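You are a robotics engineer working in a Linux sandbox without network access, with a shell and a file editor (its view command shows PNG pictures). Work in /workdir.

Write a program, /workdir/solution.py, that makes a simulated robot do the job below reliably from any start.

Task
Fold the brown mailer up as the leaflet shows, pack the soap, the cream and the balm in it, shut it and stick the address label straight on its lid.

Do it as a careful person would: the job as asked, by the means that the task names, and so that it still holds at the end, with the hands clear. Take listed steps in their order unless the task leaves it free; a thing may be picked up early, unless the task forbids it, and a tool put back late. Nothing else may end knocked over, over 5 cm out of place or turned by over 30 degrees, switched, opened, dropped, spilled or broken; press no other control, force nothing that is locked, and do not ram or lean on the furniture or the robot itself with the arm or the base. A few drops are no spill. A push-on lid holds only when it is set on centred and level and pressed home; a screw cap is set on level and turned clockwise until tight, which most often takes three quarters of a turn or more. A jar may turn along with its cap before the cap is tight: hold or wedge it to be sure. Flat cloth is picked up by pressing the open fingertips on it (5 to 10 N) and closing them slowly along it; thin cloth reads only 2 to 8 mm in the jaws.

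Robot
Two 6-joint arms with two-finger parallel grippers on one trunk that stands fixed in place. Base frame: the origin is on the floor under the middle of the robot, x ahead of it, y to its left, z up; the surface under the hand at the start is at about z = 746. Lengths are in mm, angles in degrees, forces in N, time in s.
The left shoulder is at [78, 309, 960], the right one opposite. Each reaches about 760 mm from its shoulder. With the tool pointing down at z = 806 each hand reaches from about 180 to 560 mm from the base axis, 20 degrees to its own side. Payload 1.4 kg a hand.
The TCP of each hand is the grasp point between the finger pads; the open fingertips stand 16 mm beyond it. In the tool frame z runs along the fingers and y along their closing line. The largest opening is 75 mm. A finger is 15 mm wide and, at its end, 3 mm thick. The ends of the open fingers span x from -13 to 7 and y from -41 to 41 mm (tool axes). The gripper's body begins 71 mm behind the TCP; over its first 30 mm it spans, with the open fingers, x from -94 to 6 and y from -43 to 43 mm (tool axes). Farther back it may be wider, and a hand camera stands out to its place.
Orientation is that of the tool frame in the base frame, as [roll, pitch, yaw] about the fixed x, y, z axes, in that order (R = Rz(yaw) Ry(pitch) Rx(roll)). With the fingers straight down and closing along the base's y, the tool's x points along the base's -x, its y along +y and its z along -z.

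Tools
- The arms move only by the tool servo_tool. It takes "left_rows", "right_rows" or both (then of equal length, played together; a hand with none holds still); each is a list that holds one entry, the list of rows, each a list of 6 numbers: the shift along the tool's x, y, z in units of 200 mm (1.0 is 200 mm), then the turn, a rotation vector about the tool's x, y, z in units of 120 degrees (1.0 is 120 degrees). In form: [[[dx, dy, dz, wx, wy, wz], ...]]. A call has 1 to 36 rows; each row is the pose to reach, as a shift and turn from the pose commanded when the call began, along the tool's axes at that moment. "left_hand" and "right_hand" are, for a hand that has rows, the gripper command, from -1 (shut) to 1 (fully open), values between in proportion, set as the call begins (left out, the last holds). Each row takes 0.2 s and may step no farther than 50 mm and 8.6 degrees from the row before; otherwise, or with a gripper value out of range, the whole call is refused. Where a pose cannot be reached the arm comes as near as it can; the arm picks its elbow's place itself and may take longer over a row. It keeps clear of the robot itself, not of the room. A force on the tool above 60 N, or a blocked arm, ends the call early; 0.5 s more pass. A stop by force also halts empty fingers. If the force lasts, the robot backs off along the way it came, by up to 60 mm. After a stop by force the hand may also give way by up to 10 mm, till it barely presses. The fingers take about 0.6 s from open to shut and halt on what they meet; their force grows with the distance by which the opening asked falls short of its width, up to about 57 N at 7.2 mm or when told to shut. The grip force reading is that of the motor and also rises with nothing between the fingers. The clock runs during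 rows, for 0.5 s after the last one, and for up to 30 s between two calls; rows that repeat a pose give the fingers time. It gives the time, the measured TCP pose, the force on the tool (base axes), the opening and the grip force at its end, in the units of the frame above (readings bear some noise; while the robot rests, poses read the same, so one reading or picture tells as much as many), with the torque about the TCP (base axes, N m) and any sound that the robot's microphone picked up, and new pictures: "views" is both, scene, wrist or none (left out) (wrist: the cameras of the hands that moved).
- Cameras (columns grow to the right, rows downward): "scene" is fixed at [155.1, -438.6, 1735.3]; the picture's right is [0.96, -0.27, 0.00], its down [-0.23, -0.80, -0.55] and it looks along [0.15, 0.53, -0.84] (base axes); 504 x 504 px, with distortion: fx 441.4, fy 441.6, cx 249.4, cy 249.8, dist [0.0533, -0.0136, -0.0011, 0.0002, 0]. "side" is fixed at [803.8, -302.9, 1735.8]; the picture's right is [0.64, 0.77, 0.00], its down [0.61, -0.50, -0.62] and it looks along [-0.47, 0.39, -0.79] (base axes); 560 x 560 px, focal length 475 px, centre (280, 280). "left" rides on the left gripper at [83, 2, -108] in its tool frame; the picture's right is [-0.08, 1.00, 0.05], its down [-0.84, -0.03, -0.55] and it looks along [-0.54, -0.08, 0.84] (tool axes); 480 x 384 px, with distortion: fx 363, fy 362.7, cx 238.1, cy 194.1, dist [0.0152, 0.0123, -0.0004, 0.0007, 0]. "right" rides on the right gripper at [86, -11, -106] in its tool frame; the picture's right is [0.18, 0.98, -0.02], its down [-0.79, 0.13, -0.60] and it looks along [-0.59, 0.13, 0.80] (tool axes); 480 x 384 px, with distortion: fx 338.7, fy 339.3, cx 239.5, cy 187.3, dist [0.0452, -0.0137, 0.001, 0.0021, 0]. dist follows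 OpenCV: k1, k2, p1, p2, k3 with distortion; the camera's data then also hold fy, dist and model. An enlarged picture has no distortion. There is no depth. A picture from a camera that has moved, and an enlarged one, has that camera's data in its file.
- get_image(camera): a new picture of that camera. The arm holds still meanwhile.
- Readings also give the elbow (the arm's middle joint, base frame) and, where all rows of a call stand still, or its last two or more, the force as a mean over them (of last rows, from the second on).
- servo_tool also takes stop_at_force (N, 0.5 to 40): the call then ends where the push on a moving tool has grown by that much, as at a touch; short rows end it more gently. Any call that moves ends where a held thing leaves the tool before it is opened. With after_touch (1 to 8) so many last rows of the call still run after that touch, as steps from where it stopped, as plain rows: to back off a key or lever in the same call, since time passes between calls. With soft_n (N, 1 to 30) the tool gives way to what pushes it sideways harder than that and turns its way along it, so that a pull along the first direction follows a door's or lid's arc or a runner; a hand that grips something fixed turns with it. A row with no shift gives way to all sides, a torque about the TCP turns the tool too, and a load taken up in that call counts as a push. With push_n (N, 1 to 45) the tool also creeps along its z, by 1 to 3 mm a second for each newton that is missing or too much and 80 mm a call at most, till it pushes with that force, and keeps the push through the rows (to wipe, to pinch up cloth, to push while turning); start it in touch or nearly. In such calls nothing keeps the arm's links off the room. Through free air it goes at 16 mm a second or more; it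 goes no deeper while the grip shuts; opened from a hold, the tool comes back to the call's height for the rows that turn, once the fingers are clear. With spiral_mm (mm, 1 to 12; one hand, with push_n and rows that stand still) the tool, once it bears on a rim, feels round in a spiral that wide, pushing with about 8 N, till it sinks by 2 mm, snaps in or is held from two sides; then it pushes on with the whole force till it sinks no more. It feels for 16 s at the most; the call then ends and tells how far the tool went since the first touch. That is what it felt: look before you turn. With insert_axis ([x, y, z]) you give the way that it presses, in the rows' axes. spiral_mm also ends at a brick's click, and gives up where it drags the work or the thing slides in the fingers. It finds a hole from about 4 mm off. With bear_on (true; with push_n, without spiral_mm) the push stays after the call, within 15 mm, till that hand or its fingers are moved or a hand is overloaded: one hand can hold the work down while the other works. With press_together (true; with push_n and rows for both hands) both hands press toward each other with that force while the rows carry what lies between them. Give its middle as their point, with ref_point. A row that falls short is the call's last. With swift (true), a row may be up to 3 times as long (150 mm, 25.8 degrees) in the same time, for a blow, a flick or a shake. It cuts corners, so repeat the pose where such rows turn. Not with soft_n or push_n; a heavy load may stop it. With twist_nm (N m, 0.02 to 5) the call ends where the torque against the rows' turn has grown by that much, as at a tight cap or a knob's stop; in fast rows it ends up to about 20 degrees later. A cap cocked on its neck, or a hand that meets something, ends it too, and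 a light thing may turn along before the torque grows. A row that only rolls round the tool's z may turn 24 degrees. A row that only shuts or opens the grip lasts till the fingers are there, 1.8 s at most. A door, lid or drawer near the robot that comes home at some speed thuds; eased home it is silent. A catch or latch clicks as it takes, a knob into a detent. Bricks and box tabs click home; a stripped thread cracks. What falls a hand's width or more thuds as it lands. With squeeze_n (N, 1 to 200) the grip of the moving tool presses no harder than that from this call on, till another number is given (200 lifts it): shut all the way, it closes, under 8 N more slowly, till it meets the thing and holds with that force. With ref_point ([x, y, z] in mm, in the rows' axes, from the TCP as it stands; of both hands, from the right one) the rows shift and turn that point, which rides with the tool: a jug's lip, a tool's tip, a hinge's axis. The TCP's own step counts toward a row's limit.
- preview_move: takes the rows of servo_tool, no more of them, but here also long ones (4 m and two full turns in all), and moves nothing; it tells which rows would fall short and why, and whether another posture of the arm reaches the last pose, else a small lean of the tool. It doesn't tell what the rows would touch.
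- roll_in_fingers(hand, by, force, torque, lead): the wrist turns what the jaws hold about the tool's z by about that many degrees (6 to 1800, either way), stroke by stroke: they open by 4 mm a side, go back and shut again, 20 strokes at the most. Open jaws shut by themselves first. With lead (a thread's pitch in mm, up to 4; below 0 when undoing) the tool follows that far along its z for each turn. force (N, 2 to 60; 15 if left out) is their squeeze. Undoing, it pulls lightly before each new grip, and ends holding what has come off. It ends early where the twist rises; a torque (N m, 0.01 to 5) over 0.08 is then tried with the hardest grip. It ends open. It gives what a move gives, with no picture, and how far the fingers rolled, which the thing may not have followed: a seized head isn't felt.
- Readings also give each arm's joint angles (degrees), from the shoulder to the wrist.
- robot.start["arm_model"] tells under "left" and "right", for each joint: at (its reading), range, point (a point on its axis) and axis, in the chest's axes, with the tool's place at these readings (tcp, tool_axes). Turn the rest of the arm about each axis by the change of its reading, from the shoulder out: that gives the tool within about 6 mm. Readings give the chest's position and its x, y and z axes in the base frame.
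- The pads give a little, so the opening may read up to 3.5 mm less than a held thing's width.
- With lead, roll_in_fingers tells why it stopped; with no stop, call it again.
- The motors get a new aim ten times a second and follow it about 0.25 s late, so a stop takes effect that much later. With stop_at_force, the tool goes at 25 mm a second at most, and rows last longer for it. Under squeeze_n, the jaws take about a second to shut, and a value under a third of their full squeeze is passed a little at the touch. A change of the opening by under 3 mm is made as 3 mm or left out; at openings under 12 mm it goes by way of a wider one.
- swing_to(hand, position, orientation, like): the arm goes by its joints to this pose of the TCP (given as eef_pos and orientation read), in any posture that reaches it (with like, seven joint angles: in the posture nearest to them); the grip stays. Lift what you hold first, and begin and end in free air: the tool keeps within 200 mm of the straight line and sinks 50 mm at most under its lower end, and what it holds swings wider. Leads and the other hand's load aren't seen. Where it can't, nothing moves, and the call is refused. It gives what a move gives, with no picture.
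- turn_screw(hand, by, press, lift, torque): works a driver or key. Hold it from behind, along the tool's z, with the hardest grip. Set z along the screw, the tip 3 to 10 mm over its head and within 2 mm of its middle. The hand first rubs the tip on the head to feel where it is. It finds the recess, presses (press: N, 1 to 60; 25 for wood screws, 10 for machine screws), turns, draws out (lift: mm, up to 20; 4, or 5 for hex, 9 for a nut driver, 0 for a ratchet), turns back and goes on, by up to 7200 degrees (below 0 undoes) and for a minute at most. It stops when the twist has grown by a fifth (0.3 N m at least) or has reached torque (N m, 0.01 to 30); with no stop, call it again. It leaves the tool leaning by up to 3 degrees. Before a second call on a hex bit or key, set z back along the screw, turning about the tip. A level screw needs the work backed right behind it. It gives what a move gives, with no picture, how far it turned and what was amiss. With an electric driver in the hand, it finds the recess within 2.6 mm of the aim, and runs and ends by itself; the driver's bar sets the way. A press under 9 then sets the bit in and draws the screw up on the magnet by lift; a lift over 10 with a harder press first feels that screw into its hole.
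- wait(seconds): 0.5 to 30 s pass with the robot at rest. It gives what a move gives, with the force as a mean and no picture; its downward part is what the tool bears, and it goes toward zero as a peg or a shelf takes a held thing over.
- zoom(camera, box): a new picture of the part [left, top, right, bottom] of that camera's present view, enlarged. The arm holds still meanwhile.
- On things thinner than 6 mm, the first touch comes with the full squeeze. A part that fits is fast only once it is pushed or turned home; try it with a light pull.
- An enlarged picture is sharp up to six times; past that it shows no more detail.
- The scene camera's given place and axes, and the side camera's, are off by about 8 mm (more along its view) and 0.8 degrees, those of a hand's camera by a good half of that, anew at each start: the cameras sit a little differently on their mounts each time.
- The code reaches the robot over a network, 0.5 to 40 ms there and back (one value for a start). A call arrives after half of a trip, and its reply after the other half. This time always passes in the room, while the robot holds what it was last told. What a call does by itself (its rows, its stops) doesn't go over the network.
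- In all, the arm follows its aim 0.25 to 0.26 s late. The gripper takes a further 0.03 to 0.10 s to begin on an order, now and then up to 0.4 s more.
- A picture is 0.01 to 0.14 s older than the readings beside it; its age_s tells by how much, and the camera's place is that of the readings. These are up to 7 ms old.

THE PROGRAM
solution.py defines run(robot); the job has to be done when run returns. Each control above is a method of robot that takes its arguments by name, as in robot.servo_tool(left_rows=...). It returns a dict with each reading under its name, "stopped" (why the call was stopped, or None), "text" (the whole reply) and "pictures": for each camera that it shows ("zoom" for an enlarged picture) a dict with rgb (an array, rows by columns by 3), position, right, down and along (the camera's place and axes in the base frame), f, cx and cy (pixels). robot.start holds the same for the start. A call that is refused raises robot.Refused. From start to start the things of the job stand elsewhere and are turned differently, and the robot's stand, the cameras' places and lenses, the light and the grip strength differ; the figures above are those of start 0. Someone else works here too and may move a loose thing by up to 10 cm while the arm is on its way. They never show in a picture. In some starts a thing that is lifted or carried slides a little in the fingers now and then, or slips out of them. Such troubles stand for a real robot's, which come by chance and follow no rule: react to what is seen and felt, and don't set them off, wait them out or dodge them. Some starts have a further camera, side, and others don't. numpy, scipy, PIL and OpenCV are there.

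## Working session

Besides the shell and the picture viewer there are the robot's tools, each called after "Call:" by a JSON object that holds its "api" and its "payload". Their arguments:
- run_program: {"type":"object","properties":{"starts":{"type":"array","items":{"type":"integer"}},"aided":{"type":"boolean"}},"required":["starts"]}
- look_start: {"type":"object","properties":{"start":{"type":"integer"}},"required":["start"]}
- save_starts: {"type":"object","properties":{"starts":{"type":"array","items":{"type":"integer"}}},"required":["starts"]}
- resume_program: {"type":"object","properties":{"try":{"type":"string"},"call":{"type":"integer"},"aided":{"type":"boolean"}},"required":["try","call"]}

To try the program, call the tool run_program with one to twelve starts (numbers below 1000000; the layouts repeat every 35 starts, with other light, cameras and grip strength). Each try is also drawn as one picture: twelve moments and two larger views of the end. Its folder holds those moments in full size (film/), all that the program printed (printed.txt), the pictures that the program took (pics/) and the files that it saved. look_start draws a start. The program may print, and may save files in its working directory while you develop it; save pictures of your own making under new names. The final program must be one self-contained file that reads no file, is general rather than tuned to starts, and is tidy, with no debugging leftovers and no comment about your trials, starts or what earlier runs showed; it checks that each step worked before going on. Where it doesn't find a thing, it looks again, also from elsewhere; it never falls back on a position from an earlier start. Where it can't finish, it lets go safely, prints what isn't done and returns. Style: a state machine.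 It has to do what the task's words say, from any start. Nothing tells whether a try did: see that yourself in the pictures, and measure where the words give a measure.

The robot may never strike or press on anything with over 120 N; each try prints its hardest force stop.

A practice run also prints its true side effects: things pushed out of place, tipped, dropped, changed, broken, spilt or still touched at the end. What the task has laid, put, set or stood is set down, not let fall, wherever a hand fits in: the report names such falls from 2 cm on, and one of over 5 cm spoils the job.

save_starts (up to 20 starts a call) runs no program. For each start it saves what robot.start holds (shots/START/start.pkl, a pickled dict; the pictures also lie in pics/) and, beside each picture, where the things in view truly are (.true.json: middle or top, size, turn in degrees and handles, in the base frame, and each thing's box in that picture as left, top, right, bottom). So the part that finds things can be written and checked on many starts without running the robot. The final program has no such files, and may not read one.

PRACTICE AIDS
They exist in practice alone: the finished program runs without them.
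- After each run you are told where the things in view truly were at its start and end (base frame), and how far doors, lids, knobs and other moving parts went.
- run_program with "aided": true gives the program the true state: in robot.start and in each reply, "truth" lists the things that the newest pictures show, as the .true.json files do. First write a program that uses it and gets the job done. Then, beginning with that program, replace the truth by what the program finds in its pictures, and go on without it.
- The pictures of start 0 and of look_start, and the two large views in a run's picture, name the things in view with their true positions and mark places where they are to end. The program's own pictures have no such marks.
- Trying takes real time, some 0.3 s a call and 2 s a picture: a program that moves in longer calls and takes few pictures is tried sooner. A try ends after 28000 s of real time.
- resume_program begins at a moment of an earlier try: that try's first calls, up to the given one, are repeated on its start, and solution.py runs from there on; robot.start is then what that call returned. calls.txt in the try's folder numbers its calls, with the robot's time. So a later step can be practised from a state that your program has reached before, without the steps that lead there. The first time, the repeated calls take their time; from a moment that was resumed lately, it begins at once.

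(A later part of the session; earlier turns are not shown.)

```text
truly, at the end (base frame, mm): brown mailer middle [399.0, 17.0, 752.0], turned -91.0 degrees; soap middle [391.0, 16.0, 780.0], turned -88.0 degrees; brown mailer inside top [403.0, 16.0, 753.0], turned -91.0 degrees; cream middle [419.0, 19.0, 762.0], turned 90.0 degrees; balm middle [377.0, 19.0, 762.0], turned -89.0 degrees; address label middle [400.0, 16.0, 815.0], turned -91.0 degrees; teal t-shirt middle [341.0, -556.0, 787.0], its own corners (two of the hem, then the upper outer ends) [[341.0, -635.0, 752.0], [329.0, -562.0, 751.0], [433.0, -506.0, 751.0], [259.0, -611.0, 751.0]], the middle of its top edge [353.0, -472.0, 755.0], 19% lying open; label feeder middle [379.0, -322.0, 788.0], turned -90.0 degrees; order board middle [461.0, 479.0, 753.0], turned 114.0 degrees; left drawer of the table middle [404.0, 341.0, 655.0], slid to 0.0 (shut 0.0, open 310.0); brown mailer left wall top middle [401.0, 112.0, 815.0], turned to 89.5 degrees (shut 90.0, open 0.0); washcloth middle [549.0, -515.0, 772.0], its own corners [[539.0, -563.0, 753.0], [609.0, -474.0, 753.0], [514.0, -494.0, 789.0], [457.0, -586.0, 753.0]], 28% lying open; brown mailer left front ear middle [369.0, 112.0, 782.0], turned to 89.5 degrees (shut 90.0, open 0.0); right drawer of the table middle [368.0, -259.0, 655.0], slid to 45.2 (shut 0.0, open 310.0); brown mailer left outer wall middle [401.0, 115.0, 783.0], turned to 89.6 degrees (shut 90.0, open 0.0); brown mailer left inner wall middle [401.0, 108.0, 784.0], turned to 89.8 degrees (shut 90.0, open 0.0)
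truly, parts that move: brown mailer right front ear turns from 90 (shut) to 0 (open) degrees: -0 at the start, -20.2 to 164.2 on the way, 89.5 at the end; brown mailer right inner wall turns from 90 (shut) to 0 (open) degrees: 0 at the start, -0.1 to 106.1 on the way, 95.3 at the end; brown mailer right wall top turns from 90 (shut) to 0 (open) degrees: 0 at the start, 0 to 98.9 on the way, 84 at the end; brown mailer right outer wall turns from 90 (shut) to 0 (open) degrees: -0 at the start, -0.1 to 90.6 on the way, 89.6 at the end; brown mailer right back ear turns from 90 (shut) to 0 (open) degrees: 0 at the start, -27.9 to 164.7 on the way, 89.5 at the end; brown mailer front wall turns from 90 (shut) to 0 (open) degrees: 0 at the start, 0 to 145.4 on the way, 89.2 at the end; brown mailer back wall turns from 90 (shut) to 0 (open) degrees: -0 at the start, -0.3 to 148.3 on the way, 91.2 at the end; brown mailer right lid wing turns from 90 (shut) to 0 (open) degrees: 0 at the start, 0 to 163.8 on the way, 94.5 at the end
stow balm: the balm has slipped out of the fingers
The mailer is packed, shut and labelled.

start 292: the program ran to its end; ended at 1248 s after 633 calls; force stops 0; side effects: none; picture: runs/122_start292/film.png
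truly, at the start (base frame, mm): brown mailer middle [456.0, -34.0, 748.0], turned -69.0 degrees; soap middle [529.0, 409.0, 762.0], turned 45.0 degrees; brown mailer inside top [459.0, -32.0, 749.0], turned -69.0 degrees; cream middle [531.0, 306.0, 761.0], turned 13.0 degrees; balm middle [562.0, 228.0, 762.0], turned 23.0 degrees; address label middle [506.0, -427.0, 822.0], turned -80.0 degrees; label feeder middle [532.0, -423.0, 784.0], turned -80.0 degrees; teal t-shirt middle [445.0, -668.0, 783.0], its own corners (two of the hem, then the upper outer ends) [[446.0, -747.0, 748.0], [434.0, -674.0, 748.0], [537.0, -617.0, 747.0], [364.0, -723.0, 747.0]], the middle of its top edge [456.0, -584.0, 751.0], 19% lying open; brown mailer right front ear middle [417.0, -176.0, 748.0], turned to -0.0 degrees (shut 90.0, open 0.0); brown mailer right inner wall middle [526.0, -220.0, 748.0], turned to 0.0 degrees (shut 90.0, open 0.0); order board middle [555.0, 323.0, 749.0], turned 10.0 degrees; brown mailer right wall top middle [514.0, -188.0, 748.0], turned to 0.0 degrees (shut 90.0, open 0.0); right drawer of the table middle [515.0, -370.0, 651.0], slid to 0.0 (shut 0.0, open 310.0); brown mailer left inner wall middle [385.0, 153.0, 748.0], turned to 0.0 degrees (shut 90.0, open 0.0); brown mailer right outer wall middle [501.0, -155.0, 748.0], turned to -0.0 degrees (shut 90.0, open 0.0)
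truly, at the end (base frame, mm): brown mailer middle [410.0, 16.0, 748.0], turned -90.0 degrees; soap middle [406.0, 17.0, 776.0], turned -89.0 degrees; cream middle [427.0, 14.0, 758.0], turned -89.0 degrees; balm middle [388.0, 14.0, 759.0], turned -90.0 degrees; address label middle [414.0, 14.0, 811.0], turned -90.0 degrees; label feeder middle [532.0, -423.0, 784.0], turned -80.0 degrees; teal t-shirt middle [445.0, -668.0, 783.0], its own corners (two of the hem, then the upper outer ends) [[446.0, -747.0, 748.0], [434.0, -674.0, 748.0], [537.0, -617.0, 747.0], [364.0, -723.0, 747.0]], the middle of its top edge [456.0, -584.0, 751.0], 19% lying open; brown mailer left wall top middle [410.0, 111.0, 811.0], turned to 81.4 degrees (shut 90.0, open 0.0); order board middle [555.0, 323.0, 749.0], turned 10.0 degrees; brown mailer left front ear middle [378.0, 111.0, 778.0], turned to 89.5 degrees (shut 90.0, open 0.0); brown mailer left outer wall middle [410.0, 115.0, 780.0], turned to 89.6 degrees (shut 90.0, open 0.0); brown mailer left inner wall middle [410.0, 108.0, 781.0], turned to 97.9 degrees (shut 90.0, open 0.0); brown mailer right wall top middle [410.0, -79.0, 811.0], turned to 90.5 degrees (shut 90.0, open 0.0); brown mailer left lid wing middle [411.0, 100.0, 786.0], turned to 97.1 degrees (shut 90.0, open 0.0); brown mailer right front ear middle [379.0, -79.0, 778.0], turned to 89.5 degrees (shut 90.0, open 0.0); right drawer of the table middle [515.0, -370.0, 651.0], slid to 0.0 (shut 0.0, open 310.0)
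truly, parts that move: brown mailer right front ear turns from 90 (shut) to 0 (open) degrees: -0 at the start, -50.3 to 160.1 on the way, 89.5 at the end; brown mailer right inner wall turns from 90 (shut) to 0 (open) degrees: 0 at the start, -0.2 to 108.2 on the way, 88.8 at the end; brown mailer right wall top turns from 90 (shut) to 0 (open) degrees: 0 at the start, 0 to 98.9 on the way, 90.5 at the end; right drawer of the table slides from 0 (shut) to 310 (open) mm: 0 at the start, 0 to 0 on the way, 0 at the end; brown mailer left inner wall turns from 90 (shut) to 0 (open) degrees: 0 at the start, 0 to 102.7 on the way, 97.9 at the end; brown mailer right outer wall turns from 90 (shut) to 0 (open) degrees: -0 at the start, -0.4 to 90.5 on the way, 89.6 at the end; brown mailer left wall top turns from 90 (shut) to 0 (open) degrees: 0 at the start, 0 to 98.1 on the way, 81.4 at the end; brown mailer left outer wall turns from 90 (shut) to 0 (open) degrees: -0 at the start, -0 to 90.6 on the way, 89.6 at the end
pick cream: the cream has slipped out of the fingers
stow soap: the soap has slipped out of the fingers
The mailer is packed, shut and labelled.

start 293: the program ran to its end; ended at 1276 s after 669 calls; force stops 0; side effects: none; picture: runs/122_start293/film.png
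truly, at the start (base frame, mm): brown mailer middle [460.0, -99.0, 757.0], turned -151.0 degrees; soap middle [493.0, 472.0, 770.0], turned -82.0 degrees; brown mailer inside top [462.0, -103.0, 758.0], turned -151.0 degrees; cream middle [464.0, 401.0, 770.0], turned 163.0 degrees; balm middle [429.0, 334.0, 770.0], turned 60.0 degrees; address label middle [416.0, -419.0, 831.0], turned -75.0 degrees; label feeder middle [441.0, -412.0, 793.0], turned -75.0 degrees; teal t-shirt middle [383.0, -616.0, 792.0], its own corners (two of the hem, then the upper outer ends) [[378.0, -695.0, 757.0], [371.0, -622.0, 757.0], [479.0, -572.0, 756.0], [298.0, -665.0, 756.0]], the middle of its top edge [400.0, -533.0, 760.0], 19% lying open; brown mailer right lid wing middle [447.0, -306.0, 757.0], turned to 0.0 degrees (shut 90.0, open 0.0); brown mailer right back ear middle [396.0, -233.0, 757.0], turned to 0.0 degrees (shut 90.0, open 0.0); brown mailer right inner wall middle [285.0, -196.0, 757.0], turned to 0.0 degrees (shut 90.0, open 0.0); brown mailer right wall top middle [315.0, -179.0, 757.0], turned to -0.0 degrees (shut 90.0, open 0.0); brown mailer right outer wall middle [346.0, -162.0, 757.0], turned to -0.0 degrees (shut 90.0, open 0.0); brown mailer front wall middle [417.0, -23.0, 757.0], turned to 0.0 degrees (shut 90.0, open 0.0); brown mailer right front ear middle [313.0, -81.0, 757.0], turned to -0.0 degrees (shut 90.0, open 0.0); right drawer of the table middle [475.0, -324.0, 660.0], slid to 0.0 (shut 0.0, open 310.0)
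truly, at the end (base frame, mm): brown mailer middle [422.0, 11.0, 757.0], turned -65.0 degrees; soap middle [411.0, 8.0, 785.0], turned 116.0 degrees; cream middle [434.0, 19.0, 767.0], turned 116.0 degrees; balm middle [400.0, 4.0, 767.0], turned -64.0 degrees; address label middle [417.0, 11.0, 820.0], turned -65.0 degrees; label feeder middle [441.0, -412.0, 793.0], turned -75.0 degrees; teal t-shirt middle [383.0, -616.0, 792.0], its own corners (two of the hem, then the upper outer ends) [[378.0, -695.0, 757.0], [371.0, -622.0, 757.0], [479.0, -572.0, 756.0], [298.0, -665.0, 756.0]], the middle of its top edge [400.0, -533.0, 760.0], 19% lying open; order board middle [463.0, 399.0, 758.0], turned -7.0 degrees; brown mailer left wall top middle [381.0, 98.0, 820.0], turned to 81.6 degrees (shut 90.0, open 0.0); right drawer of the table middle [475.0, -324.0, 660.0], slid to 0.0 (shut 0.0, open 310.0); brown mailer left outer wall middle [380.0, 101.0, 789.0], turned to 89.6 degrees (shut 90.0, open 0.0); left drawer of the table middle [445.0, 278.0, 660.0], slid to 60.5 (shut 0.0, open 310.0); brown mailer left back ear middle [409.0, 111.0, 787.0], turned to 89.5 degrees (shut 90.0, open 0.0); brown mailer left front ear middle [352.0, 84.0, 787.0], turned to 89.5 degrees (shut 90.0, open 0.0); brown mailer left inner wall middle [383.0, 94.0, 790.0], turned to 97.7 degrees (shut 90.0, open 0.0); brown mailer left lid wing middle [387.0, 88.0, 795.0], turned to 97.0 degrees (shut 90.0, open 0.0)
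truly, parts that move: brown mailer right lid wing turns from 90 (shut) to 0 (open) degrees: 0 at the start, 0 to 163.2 on the way, 92.9 at the end; brown mailer right back ear turns from 90 (shut) to 0 (open) degrees: 0 at the start, -50.2 to 162.5 on the way, 89.5 at the end; brown mailer right inner wall turns from 90 (shut) to 0 (open) degrees: 0 at the start, -0.3 to 104.4 on the way, 87.9 at the end; brown mailer right wall top turns from 90 (shut) to 0 (open) degrees: -0 at the start, -0 to 99 on the way, 91.4 at the end; brown mailer right outer wall turns from 90 (shut) to 0 (open) degrees: -0 at the start, -0 to 90.5 on the way, 89.6 at the end; brown mailer front wall turns from 90 (shut) to 0 (open) degrees: 0 at the start, 0 to 148.5 on the way, 89.5 at the end; brown mailer right front ear turns from 90 (shut) to 0 (open) degrees: -0 at the start, -28.1 to 162 on the way, 89.5 at the end; right drawer of the table slides from 0 (shut) to 310 (open) mm: 0 at the start, 0 to 0 on the way, 0 at the end
The mailer is packed, shut and labelled.

start 294: the program ran to its end; ended at 1103 s after 562 calls; force stops 0; side effects: none; picture: runs/122_start294/film.png
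truly, at the start (base frame, mm): brown mailer middle [425.0, -149.0, 749.0], turned -77.0 degrees; soap middle [388.0, 312.0, 762.0], turned 88.0 degrees; brown mailer inside top [429.0, -148.0, 750.0], turned -77.0 degrees; cream middle [442.0, 364.0, 762.0], turned -44.0 degrees; balm middle [515.0, 387.0, 763.0], turned 25.0 degrees; address label middle [381.0, -447.0, 823.0], turned -112.0 degrees; brown mailer left front ear middle [313.0, -52.0, 749.0], turned to -0.0 degrees (shut 90.0, open 0.0); brown mailer front wall middle [340.0, -169.0, 749.0], turned to 0.0 degrees (shut 90.0, open 0.0); brown mailer left outer wall middle [395.0, -23.0, 749.0], turned to -0.0 degrees (shut 90.0, open 0.0); brown mailer left wall top middle [387.0, 11.0, 749.0], turned to 0.0 degrees (shut 90.0, open 0.0); brown mailer left inner wall middle [379.0, 45.0, 749.0], turned to 0.0 degrees (shut 90.0, open 0.0); brown mailer left back ear middle [482.0, -12.0, 749.0], turned to 0.0 degrees (shut 90.0, open 0.0); order board middle [452.0, 346.0, 751.0], turned 132.0 degrees; brown mailer back wall middle [511.0, -129.0, 749.0], turned to -0.0 degrees (shut 90.0, open 0.0); brown mailer right front ear middle [369.0, -286.0, 749.0], turned to -0.0 degrees (shut 90.0, open 0.0); brown mailer right outer wall middle [455.0, -276.0, 749.0], turned to -0.0 degrees (shut 90.0, open 0.0)
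truly, at the end (base frame, mm): brown mailer middle [416.0, 10.0, 749.0], turned -90.0 degrees; soap middle [411.0, 8.0, 777.0], turned -89.0 degrees; brown mailer inside top [420.0, 10.0, 750.0], turned -90.0 degrees; cream middle [434.0, 6.0, 759.0], turned -91.0 degrees; balm middle [395.0, 6.0, 759.0], turned -88.0 degrees; address label middle [417.0, 10.0, 812.0], turned -90.0 degrees; label feeder middle [405.0, -456.0, 785.0], turned -112.0 degrees; order board middle [452.0, 345.0, 751.0], turned 132.0 degrees; teal t-shirt middle [292.0, -677.0, 784.0], its own corners (two of the hem, then the upper outer ends) [[285.0, -756.0, 749.0], [280.0, -683.0, 749.0], [388.0, -636.0, 748.0], [205.0, -724.0, 748.0]], the middle of its top edge [311.0, -595.0, 752.0], 19% lying open; brown mailer left wall top middle [416.0, 106.0, 812.0], turned to 84.0 degrees (shut 90.0, open 0.0); washcloth middle [503.0, -655.0, 769.0], its own corners [[488.0, -702.0, 750.0], [566.0, -620.0, 750.0], [470.0, -632.0, 787.0], [405.0, -717.0, 750.0]], 28% lying open; brown mailer left front ear middle [384.0, 105.0, 779.0], turned to 89.5 degrees (shut 90.0, open 0.0); brown mailer left outer wall middle [416.0, 109.0, 781.0], turned to 89.6 degrees (shut 90.0, open 0.0); brown mailer right wall top middle [416.0, -85.0, 812.0], turned to 91.1 degrees (shut 90.0, open 0.0); brown mailer left inner wall middle [416.0, 102.0, 782.0], turned to 95.4 degrees (shut 90.0, open 0.0); brown mailer right front ear middle [384.0, -85.0, 779.0], turned to 89.5 degrees (shut 90.0, open 0.0)
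truly, parts that move: brown mailer left front ear turns from 90 (shut) to 0 (open) degrees: -0 at the start, -50.2 to 164.4 on the way, 89.5 at the end; brown mailer front wall turns from 90 (shut) to 0 (open) degrees: 0 at the start, 0 to 154.1 on the way, 89.4 at the end; brown mailer left outer wall turns from 90 (shut) to 0 (open) degrees: -0 at the start, -0 to 90.6 on the way, 89.6 at the end; brown mailer left wall top turns from 90 (shut) to 0 (open) degrees: 0 at the start, 0 to 99 on the way, 84 at the end; brown mailer left inner wall turns from 90 (shut) to 0 (open) degrees: 0 at the start, 0 to 106.4 on the way, 95.4 at the end; brown mailer left back ear turns from 90 (shut) to 0 (open) degrees: 0 at the start, -43.3 to 161.4 on the way, 89.5 at the end; brown mailer back wall turns from 90 (shut) to 0 (open) degrees: -0 at the start, -0.3 to 151.9 on the way, 90.9 at the end; brown mailer right front ear turns from 90 (shut) to 0 (open) degrees: -0 at the start, -50.2 to 164.3 on the way, 89.5 at the end
The mailer is packed, shut and labelled.

start 295: the program ran to its end; ended at 1151 s after 585 calls; force stops 0; side effects: none; picture: runs/122_start295/film.png
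truly, at the start (base frame, mm): brown mailer middle [475.0, 45.0, 758.0], turned -72.0 degrees; soap middle [484.0, 372.0, 772.0], turned 83.0 degrees; brown mailer inside top [479.0, 46.0, 759.0], turned -72.0 degrees; cream middle [557.0, 443.0, 771.0], turned -29.0 degrees; balm middle [610.0, 507.0, 771.0], turned -12.0 degrees; address label middle [454.0, -439.0, 832.0], turned -91.0 degrees; label feeder middle [480.0, -440.0, 794.0], turned -91.0 degrees; teal t-shirt middle [383.0, -631.0, 793.0], its own corners (two of the hem, then the upper outer ends) [[377.0, -710.0, 758.0], [371.0, -637.0, 758.0], [480.0, -589.0, 757.0], [297.0, -679.0, 757.0]], the middle of its top edge [402.0, -549.0, 761.0], 19% lying open; right drawer of the table middle [480.0, -341.0, 661.0], slid to 0.0 (shut 0.0, open 310.0); brown mailer right front ear middle [429.0, -96.0, 758.0], turned to -0.0 degrees (shut 90.0, open 0.0); brown mailer left inner wall middle [415.0, 235.0, 758.0], turned to 0.0 degrees (shut 90.0, open 0.0); washcloth middle [595.0, -608.0, 778.0], its own corners [[580.0, -655.0, 759.0], [658.0, -572.0, 759.0], [561.0, -585.0, 796.0], [497.0, -671.0, 759.0]], 28% lying open; brown mailer right inner wall middle [536.0, -145.0, 758.0], turned to 0.0 degrees (shut 90.0, open 0.0); order board middle [565.0, 428.0, 759.0], turned 136.0 degrees; brown mailer right wall top middle [526.0, -112.0, 758.0], turned to 0.0 degrees (shut 90.0, open 0.0); brown mailer left wall top middle [425.0, 202.0, 758.0], turned to 0.0 degrees (shut 90.0, open 0.0)
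truly, at the end (base frame, mm): brown mailer middle [406.0, 9.0, 758.0], turned -91.0 degrees; soap middle [402.0, 5.0, 787.0], turned -91.0 degrees; brown mailer inside top [410.0, 8.0, 759.0], turned -91.0 degrees; cream middle [424.0, 8.0, 768.0], turned -91.0 degrees; balm middle [386.0, 8.0, 768.0], turned -91.0 degrees; address label middle [410.0, 10.0, 821.0], turned -91.0 degrees; label feeder middle [480.0, -440.0, 794.0], turned -91.0 degrees; teal t-shirt middle [383.0, -631.0, 793.0], its own corners (two of the hem, then the upper outer ends) [[377.0, -710.0, 758.0], [371.0, -637.0, 758.0], [480.0, -589.0, 757.0], [297.0, -679.0, 757.0]], the middle of its top edge [402.0, -549.0, 761.0], 19% lying open; order board middle [565.0, 428.0, 759.0], turned 136.0 degrees; brown mailer left wall top middle [408.0, 104.0, 821.0], turned to 91.0 degrees (shut 90.0, open 0.0); brown mailer left front ear middle [377.0, 104.0, 788.0], turned to 89.5 degrees (shut 90.0, open 0.0); brown mailer left outer wall middle [408.0, 107.0, 790.0], turned to 89.6 degrees (shut 90.0, open 0.0); right drawer of the table middle [480.0, -341.0, 661.0], slid to 0.0 (shut 0.0, open 310.0); brown mailer left inner wall middle [408.0, 100.0, 790.0], turned to 88.4 degrees (shut 90.0, open 0.0); brown mailer right wall top middle [404.0, -87.0, 821.0], turned to 91.1 degrees (shut 90.0, open 0.0); brown mailer left lid wing middle [409.0, 94.0, 795.0], turned to 94.7 degrees (shut 90.0, open 0.0)
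truly, parts that move: right drawer of the table slides from 0 (shut) to 310 (open) mm: 0 at the start, 0 to 0 on the way, 0 at the end; brown mailer right front ear turns from 90 (shut) to 0 (open) degrees: -0 at the start, -64.1 to 163.5 on the way, 89.5 at the end; brown mailer left inner wall turns from 90 (shut) to 0 (open) degrees: 0 at the start, 0 to 108.6 on the way, 88.4 at the end; brown mailer right inner wall turns from 90 (shut) to 0 (open) degrees: 0 at the start, -0.3 to 110.1 on the way, 88.2 at the end; brown mailer right wall top turns from 90 (shut) to 0 (open) degrees: 0 at the start, 0 to 98.8 on the way, 91.1 at the end; brown mailer left wall top turns from 90 (shut) to 0 (open) degrees: 0 at the start, 0 to 98.7 on the way, 91 at the end; brown mailer left front ear turns from 90 (shut) to 0 (open) degrees: -0 at the start, -64.1 to 164.6 on the way, 89.5 at the end; brown mailer left outer wall turns from 90 (shut) to 0 (open) degrees: -0 at the start, -0 to 90.6 on the way, 89.6 at the end
The mailer is packed, shut and labelled.

start 296: the program ran to its end; ended at 1064 s after 532 calls; force stops 0; side effects: none; picture: runs/122_start296/film.png
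truly, at the start (base frame, mm): brown mailer middle [314.0, -2.0, 757.0], turned -78.0 degrees; soap middle [401.0, 388.0, 771.0], turned 76.0 degrees; brown mailer inside top [318.0, -1.0, 759.0], turned -78.0 degrees; cream middle [306.0, 416.0, 771.0], turned -57.0 degrees; balm middle [227.0, 423.0, 770.0], turned 139.0 degrees; address label middle [416.0, -331.0, 831.0], turned -89.0 degrees; label feeder middle [442.0, -330.0, 793.0], turned -89.0 degrees; brown mailer left inner wall middle [271.0, 192.0, 757.0], turned to 0.0 degrees (shut 90.0, open 0.0); brown mailer left wall top middle [279.0, 159.0, 757.0], turned to 0.0 degrees (shut 90.0, open 0.0); teal t-shirt middle [408.0, -571.0, 793.0], its own corners (two of the hem, then the upper outer ends) [[417.0, -650.0, 757.0], [397.0, -578.0, 757.0], [495.0, -511.0, 757.0], [332.0, -634.0, 757.0]], the middle of its top edge [411.0, -486.0, 761.0], 19% lying open; brown mailer right inner wall middle [356.0, -197.0, 757.0], turned to 0.0 degrees (shut 90.0, open 0.0); brown mailer left outer wall middle [286.0, 125.0, 757.0], turned to -0.0 degrees (shut 90.0, open 0.0); brown mailer left back ear middle [373.0, 133.0, 757.0], turned to 0.0 degrees (shut 90.0, open 0.0); order board middle [304.0, 416.0, 759.0], turned -104.0 degrees; brown mailer right wall top middle [349.0, -163.0, 757.0], turned to 0.0 degrees (shut 90.0, open 0.0); brown mailer left front ear middle [204.0, 96.0, 757.0], turned to -0.0 degrees (shut 90.0, open 0.0)
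truly, at the end (base frame, mm): brown mailer middle [424.0, 23.0, 757.0], turned -92.0 degrees; soap middle [415.0, 23.0, 787.0], turned -90.0 degrees; brown mailer inside top [428.0, 23.0, 759.0], turned -92.0 degrees; cream middle [437.0, 25.0, 768.0], turned -90.0 degrees; balm middle [398.0, 21.0, 768.0], turned 90.0 degrees; address label middle [427.0, 24.0, 820.0], turned -92.0 degrees; order board middle [304.0, 416.0, 759.0], turned -104.0 degrees; label feeder middle [442.0, -330.0, 793.0], turned -89.0 degrees; teal t-shirt middle [408.0, -571.0, 793.0], its own corners (two of the hem, then the upper outer ends) [[417.0, -650.0, 757.0], [397.0, -578.0, 757.0], [495.0, -511.0, 757.0], [332.0, -634.0, 757.0]], the middle of its top edge [411.0, -486.0, 761.0], 19% lying open; brown mailer left wall top middle [427.0, 118.0, 821.0], turned to 81.4 degrees (shut 90.0, open 0.0); brown mailer left front ear middle [395.0, 119.0, 788.0], turned to 89.6 degrees (shut 90.0, open 0.0); brown mailer left outer wall middle [427.0, 122.0, 789.0], turned to 89.6 degrees (shut 90.0, open 0.0); brown mailer left inner wall middle [427.0, 114.0, 790.0], turned to 97.9 degrees (shut 90.0, open 0.0); right drawer of the table middle [449.0, -267.0, 661.0], slid to 0.0 (shut 0.0, open 310.0); brown mailer left lid wing middle [427.0, 109.0, 795.0], turned to 93.0 degrees (shut 90.0, open 0.0); brown mailer left back ear middle [458.0, 117.0, 787.0], turned to 89.5 degrees (shut 90.0, open 0.0)
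truly, parts that move: brown mailer left inner wall turns from 90 (shut) to 0 (open) degrees: 0 at the start, -0.8 to 107.6 on the way, 97.9 at the end; brown mailer left wall top turns from 90 (shut) to 0 (open) degrees: 0 at the start, -0.2 to 98.8 on the way, 81.4 at the end; brown mailer right inner wall turns from 90 (shut) to 0 (open) degrees: 0 at the start, -0.1 to 107.3 on the way, 97.6 at the end; brown mailer left outer wall turns from 90 (shut) to 0 (open) degrees: -0 at the start, -0 to 90.6 on the way, 89.6 at the end; brown mailer left back ear turns from 90 (shut) to 0 (open) degrees: 0 at the start, -24.4 to 158.9 on the way, 89.5 at the end; brown mailer right wall top turns from 90 (shut) to 0 (open) degrees: 0 at the start, 0 to 99.1 on the way, 81.7 at the end; brown mailer left front ear turns from 90 (shut) to 0 (open) degrees: -0 at the start, -8.2 to 165 on the way, 89.6 at the end; brown mailer right front ear turns from 90 (shut) to 0 (open) degrees: -0 at the start, -23.1 to 164.8 on the way, 89.7 at the end
The mailer is packed, shut and labelled.

start 297: the program ran to its end; ended at 1170 s after 591 calls; force stops 0; side effects: none; picture: runs/122_start297/film.png
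truly, at the start (base frame, mm): brown mailer middle [466.0, -68.0, 758.0], turned -129.0 degrees; soap middle [497.0, 419.0, 772.0], turned 4.0 degrees; brown mailer inside top [469.0, -70.0, 759.0], turned -129.0 degrees; cream middle [483.0, 329.0, 772.0], turned -149.0 degrees; balm middle [473.0, 260.0, 771.0], turned -9.0 degrees; address label middle [401.0, -457.0, 832.0], turned -75.0 degrees; label feeder middle [426.0, -450.0, 794.0], turned -75.0 degrees; teal t-shirt middle [368.0, -656.0, 793.0], its own corners (two of the hem, then the upper outer ends) [[359.0, -735.0, 758.0], [356.0, -661.0, 758.0], [466.0, -617.0, 758.0], [280.0, -700.0, 758.0]], the middle of its top edge [390.0, -574.0, 761.0], 19% lying open; brown mailer right inner wall middle [341.0, -223.0, 758.0], turned to 0.0 degrees (shut 90.0, open 0.0); brown mailer right wall top middle [363.0, -196.0, 758.0], turned to 0.0 degrees (shut 90.0, open 0.0); brown mailer right back ear middle [458.0, -216.0, 758.0], turned to 0.0 degrees (shut 90.0, open 0.0); brown mailer right outer wall middle [384.0, -169.0, 758.0], turned to -0.0 degrees (shut 90.0, open 0.0); right drawer of the table middle [425.0, -364.0, 662.0], slid to 50.5 (shut 0.0, open 310.0); order board middle [481.0, 339.0, 760.0], turned -3.0 degrees; brown mailer right lid wing middle [533.0, -264.0, 758.0], turned to 0.0 degrees (shut 90.0, open 0.0); brown mailer right front ear middle [323.0, -107.0, 758.0], turned to -0.0 degrees (shut 90.0, open 0.0)
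truly, at the end (base frame, mm): brown mailer middle [431.0, 14.0, 758.0], turned -65.0 degrees; soap middle [426.0, 14.0, 787.0], turned -63.0 degrees; brown mailer inside top [435.0, 16.0, 759.0], turned -65.0 degrees; cream middle [445.0, 23.0, 769.0], turned 115.0 degrees; balm middle [412.0, 7.0, 768.0], turned -64.0 degrees; address label middle [432.0, 12.0, 821.0], turned -65.0 degrees; label feeder middle [426.0, -450.0, 794.0], turned -75.0 degrees; teal t-shirt middle [368.0, -656.0, 793.0], its own corners (two of the hem, then the upper outer ends) [[359.0, -735.0, 758.0], [356.0, -661.0, 758.0], [466.0, -617.0, 758.0], [280.0, -700.0, 758.0]], the middle of its top edge [390.0, -574.0, 761.0], 19% lying open; order board middle [481.0, 339.0, 760.0], turned -3.0 degrees; right drawer of the table middle [425.0, -364.0, 662.0], slid to 50.5 (shut 0.0, open 310.0); brown mailer left wall top middle [391.0, 100.0, 821.0], turned to 86.4 degrees (shut 90.0, open 0.0); brown mailer left outer wall middle [390.0, 103.0, 790.0], turned to 89.6 degrees (shut 90.0, open 0.0); brown mailer left back ear middle [419.0, 113.0, 788.0], turned to 89.5 degrees (shut 90.0, open 0.0); brown mailer left front ear middle [362.0, 87.0, 788.0], turned to 89.5 degrees (shut 90.0, open 0.0); brown mailer left inner wall middle [393.0, 97.0, 790.0], turned to 93.0 degrees (shut 90.0, open 0.0); brown mailer left lid wing middle [397.0, 91.0, 796.0], turned to 96.3 degrees (shut 90.0, open 0.0)
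truly, parts that move: brown mailer right inner wall turns from 90 (shut) to 0 (open) degrees: 0 at the start, -0.2 to 110.5 on the way, 97.9 at the end; brown mailer right wall top turns from 90 (shut) to 0 (open) degrees: 0 at the start, 0 to 98.9 on the way, 81.4 at the end; brown mailer right back ear turns from 90 (shut) to 0 (open) degrees: 0 at the start, -53.8 to 163.4 on the way, 89.5 at the end; brown mailer right outer wall turns from 90 (shut) to 0 (open) degrees: -0 at the start, -1.2 to 90.6 on the way, 89.6 at the end; right drawer of the table slides from 0 (shut) to 310 (open) mm: 50.5 at the start, 50.5 to 50.5 on the way, 50.5 at the end; brown mailer right lid wing turns from 90 (shut) to 0 (open) degrees: 0 at the start, 0 to 164.7 on the way, 96.2 at the end; brown mailer right front ear turns from 90 (shut) to 0 (open) degrees: -0 at the start, -33.4 to 165.3 on the way, 89.6 at the end; brown mailer back wall turns from 90 (shut) to 0 (open) degrees: -0 at the start, -0.5 to 154.9 on the way, 91.1 at the end
The mailer is packed, shut and labelled.
```

```bash
cd /workdir && cmp solution.py final_122.py && echo same && python3 -m py_compile solution.py && wc -l solution.py && python3 tools/ends.py 122 && ls -la view/a.png view/b.png
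```

```text
same
3180 solution.py
-rw-r--r-- 1 agent agent 1795046 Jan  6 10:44 view/a.png
-rw-r--r-- 1 agent agent 2216406 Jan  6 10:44 view/b.png
```

```bash
cd /workdir && grep -nE "open\(|imwrite|imread|pickle|truth|\.save\(|np\.load|json" solution.py | head -20; echo ---; grep -nE "^import|^from" solution.py; echo ---; grep -niE "#.*(trial|start [0-9]|run [0-9]|debug|earlier run)" solution.py | head
```

```text
3134:    def state_reopen(self):
---
1:import math
2:import re
3:from collections import Counter, namedtuple
5:import cv2
6:import numpy as np
7:from scipy import ndimage
8:from scipy.optimize import least_squares
9:from scipy.spatial.transform import Rotation
---
```

View /workdir/view/a.png

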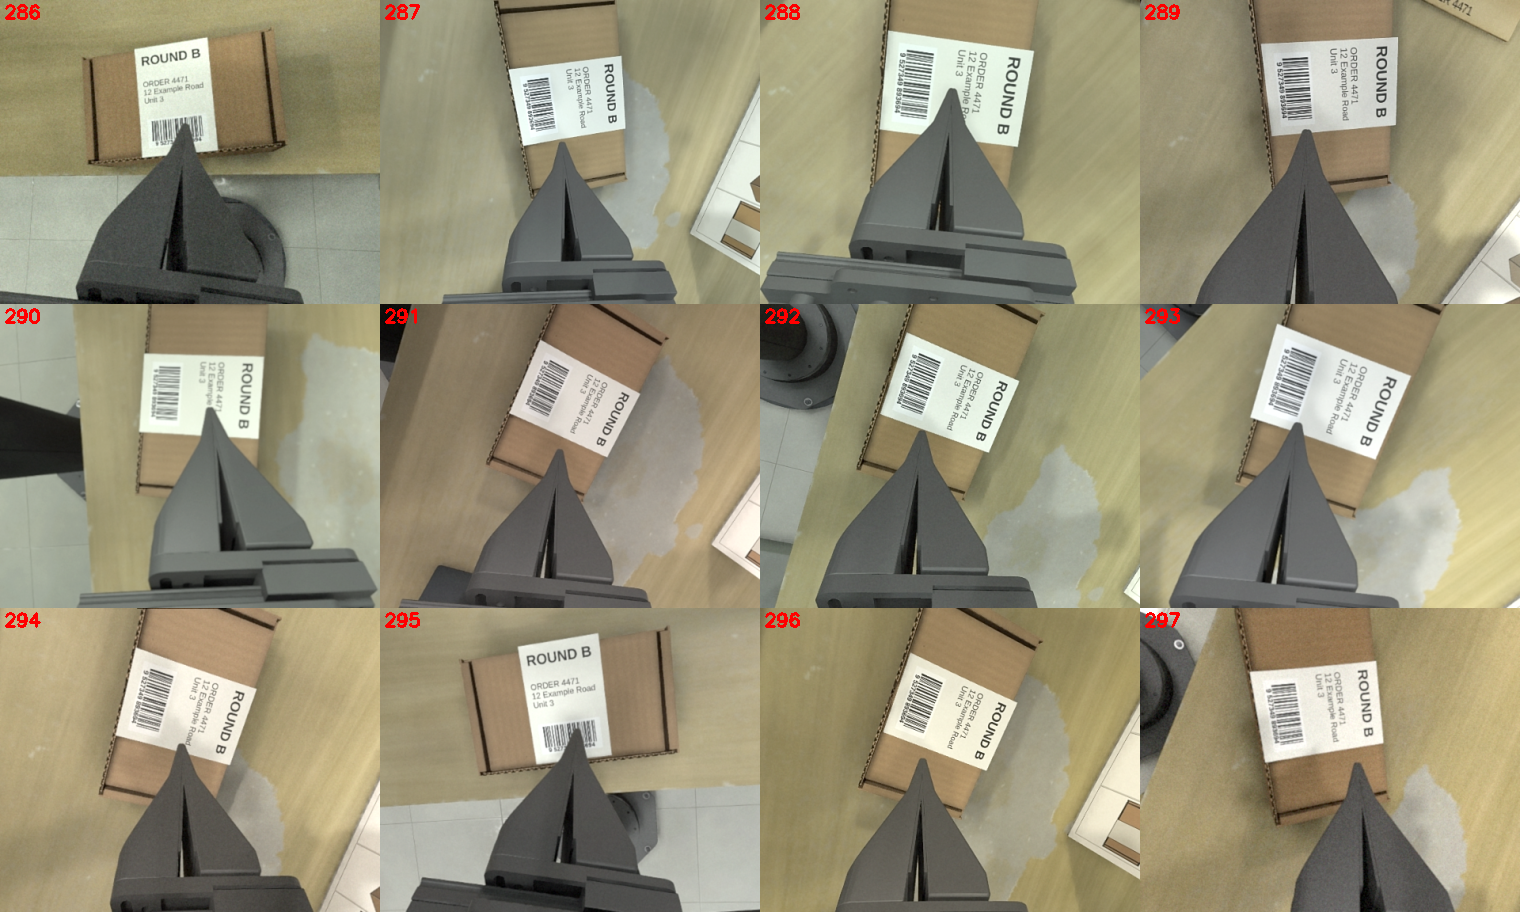

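View /workdir/view/b.png

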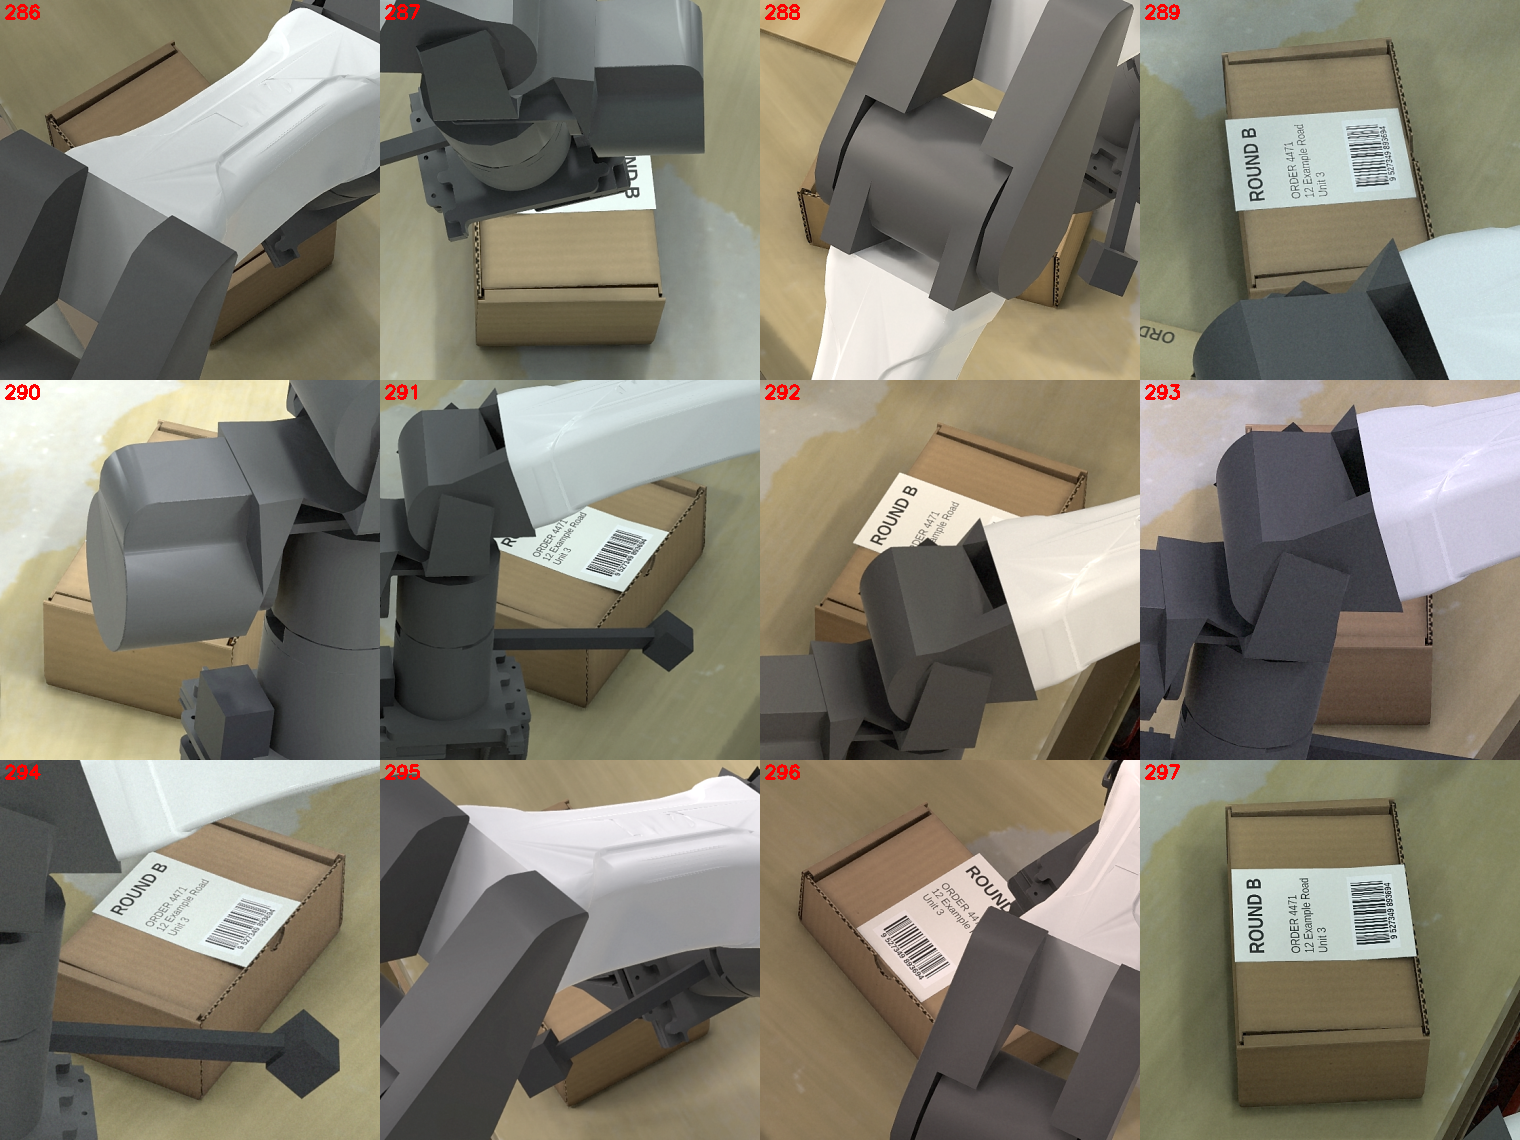

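```bash
cd /workdir && cmp solution.py final_122.py && echo same; cat tools/ends.py | head -20; for f in $(find . -name printed.txt -path "*122*" | sort); do echo "== $f"; tail -n 8 $f | cut -c1-220; done
```

```text
same
"""ends.py RUNPREFIX: last wrist picture and last zoom of each try"""
import sys,glob,cv2,numpy as np
sys.path.insert(0,'/workdir/tools')
from sheet import sheet
from PIL import Image
for kind,out in (('right','a'),('zoom','b')):
    ims=[]
    for r in sorted(glob.glob('/workdir/runs/'+sys.argv[1]+'*')):
        im=np.array(Image.open(sorted(glob.glob(f'{r}/pics/*_{kind}.png'))[-1]).convert('RGB'))
        im=cv2.resize((255*np.clip(im/np.percentile(im,99.7),0,1)**.8).astype(np.uint8),None,fx=380/im.shape[1],fy=380/im.shape[1],interpolation=cv2.INTER_AREA)
        cv2.putText(im,r.split('start')[1],(4,18),0,.6,(255,0,0),2); ims.append(im)
    sheet(ims,4,f'/workdir/view/{out}.png')
== ./runs/122_start286/printed.txt
The mailer is packed, shut and labelled.
== ./runs/122_start287/printed.txt
The mailer is packed, shut and labelled.
== ./runs/122_start288/printed.txt
The mailer is packed, shut and labelled.
== ./runs/122_start289/printed.txt
The mailer is packed, shut and labelled.
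== ./runs/122_start290/printed.txt
pick cream: the cream has been moved
The mailer is packed, shut and labelled.
== ./runs/122_start291/printed.txt
stow balm: the balm has slipped out of the fingers
The mailer is packed, shut and labelled.
== ./runs/122_start292/printed.txt
pick cream: the cream has slipped out of the fingers
stow soap: the soap has slipped out of the fingers
The mailer is packed, shut and labelled.
== ./runs/122_start293/printed.txt
The mailer is packed, shut and labelled.
== ./runs/122_start294/printed.txt
The mailer is packed, shut and labelled.
== ./runs/122_start295/printed.txt
The mailer is packed, shut and labelled.
== ./runs/122_start296/printed.txt
The mailer is packed, shut and labelled.
== ./runs/122_start297/printed.txt
The mailer is packed, shut and labelled.
```

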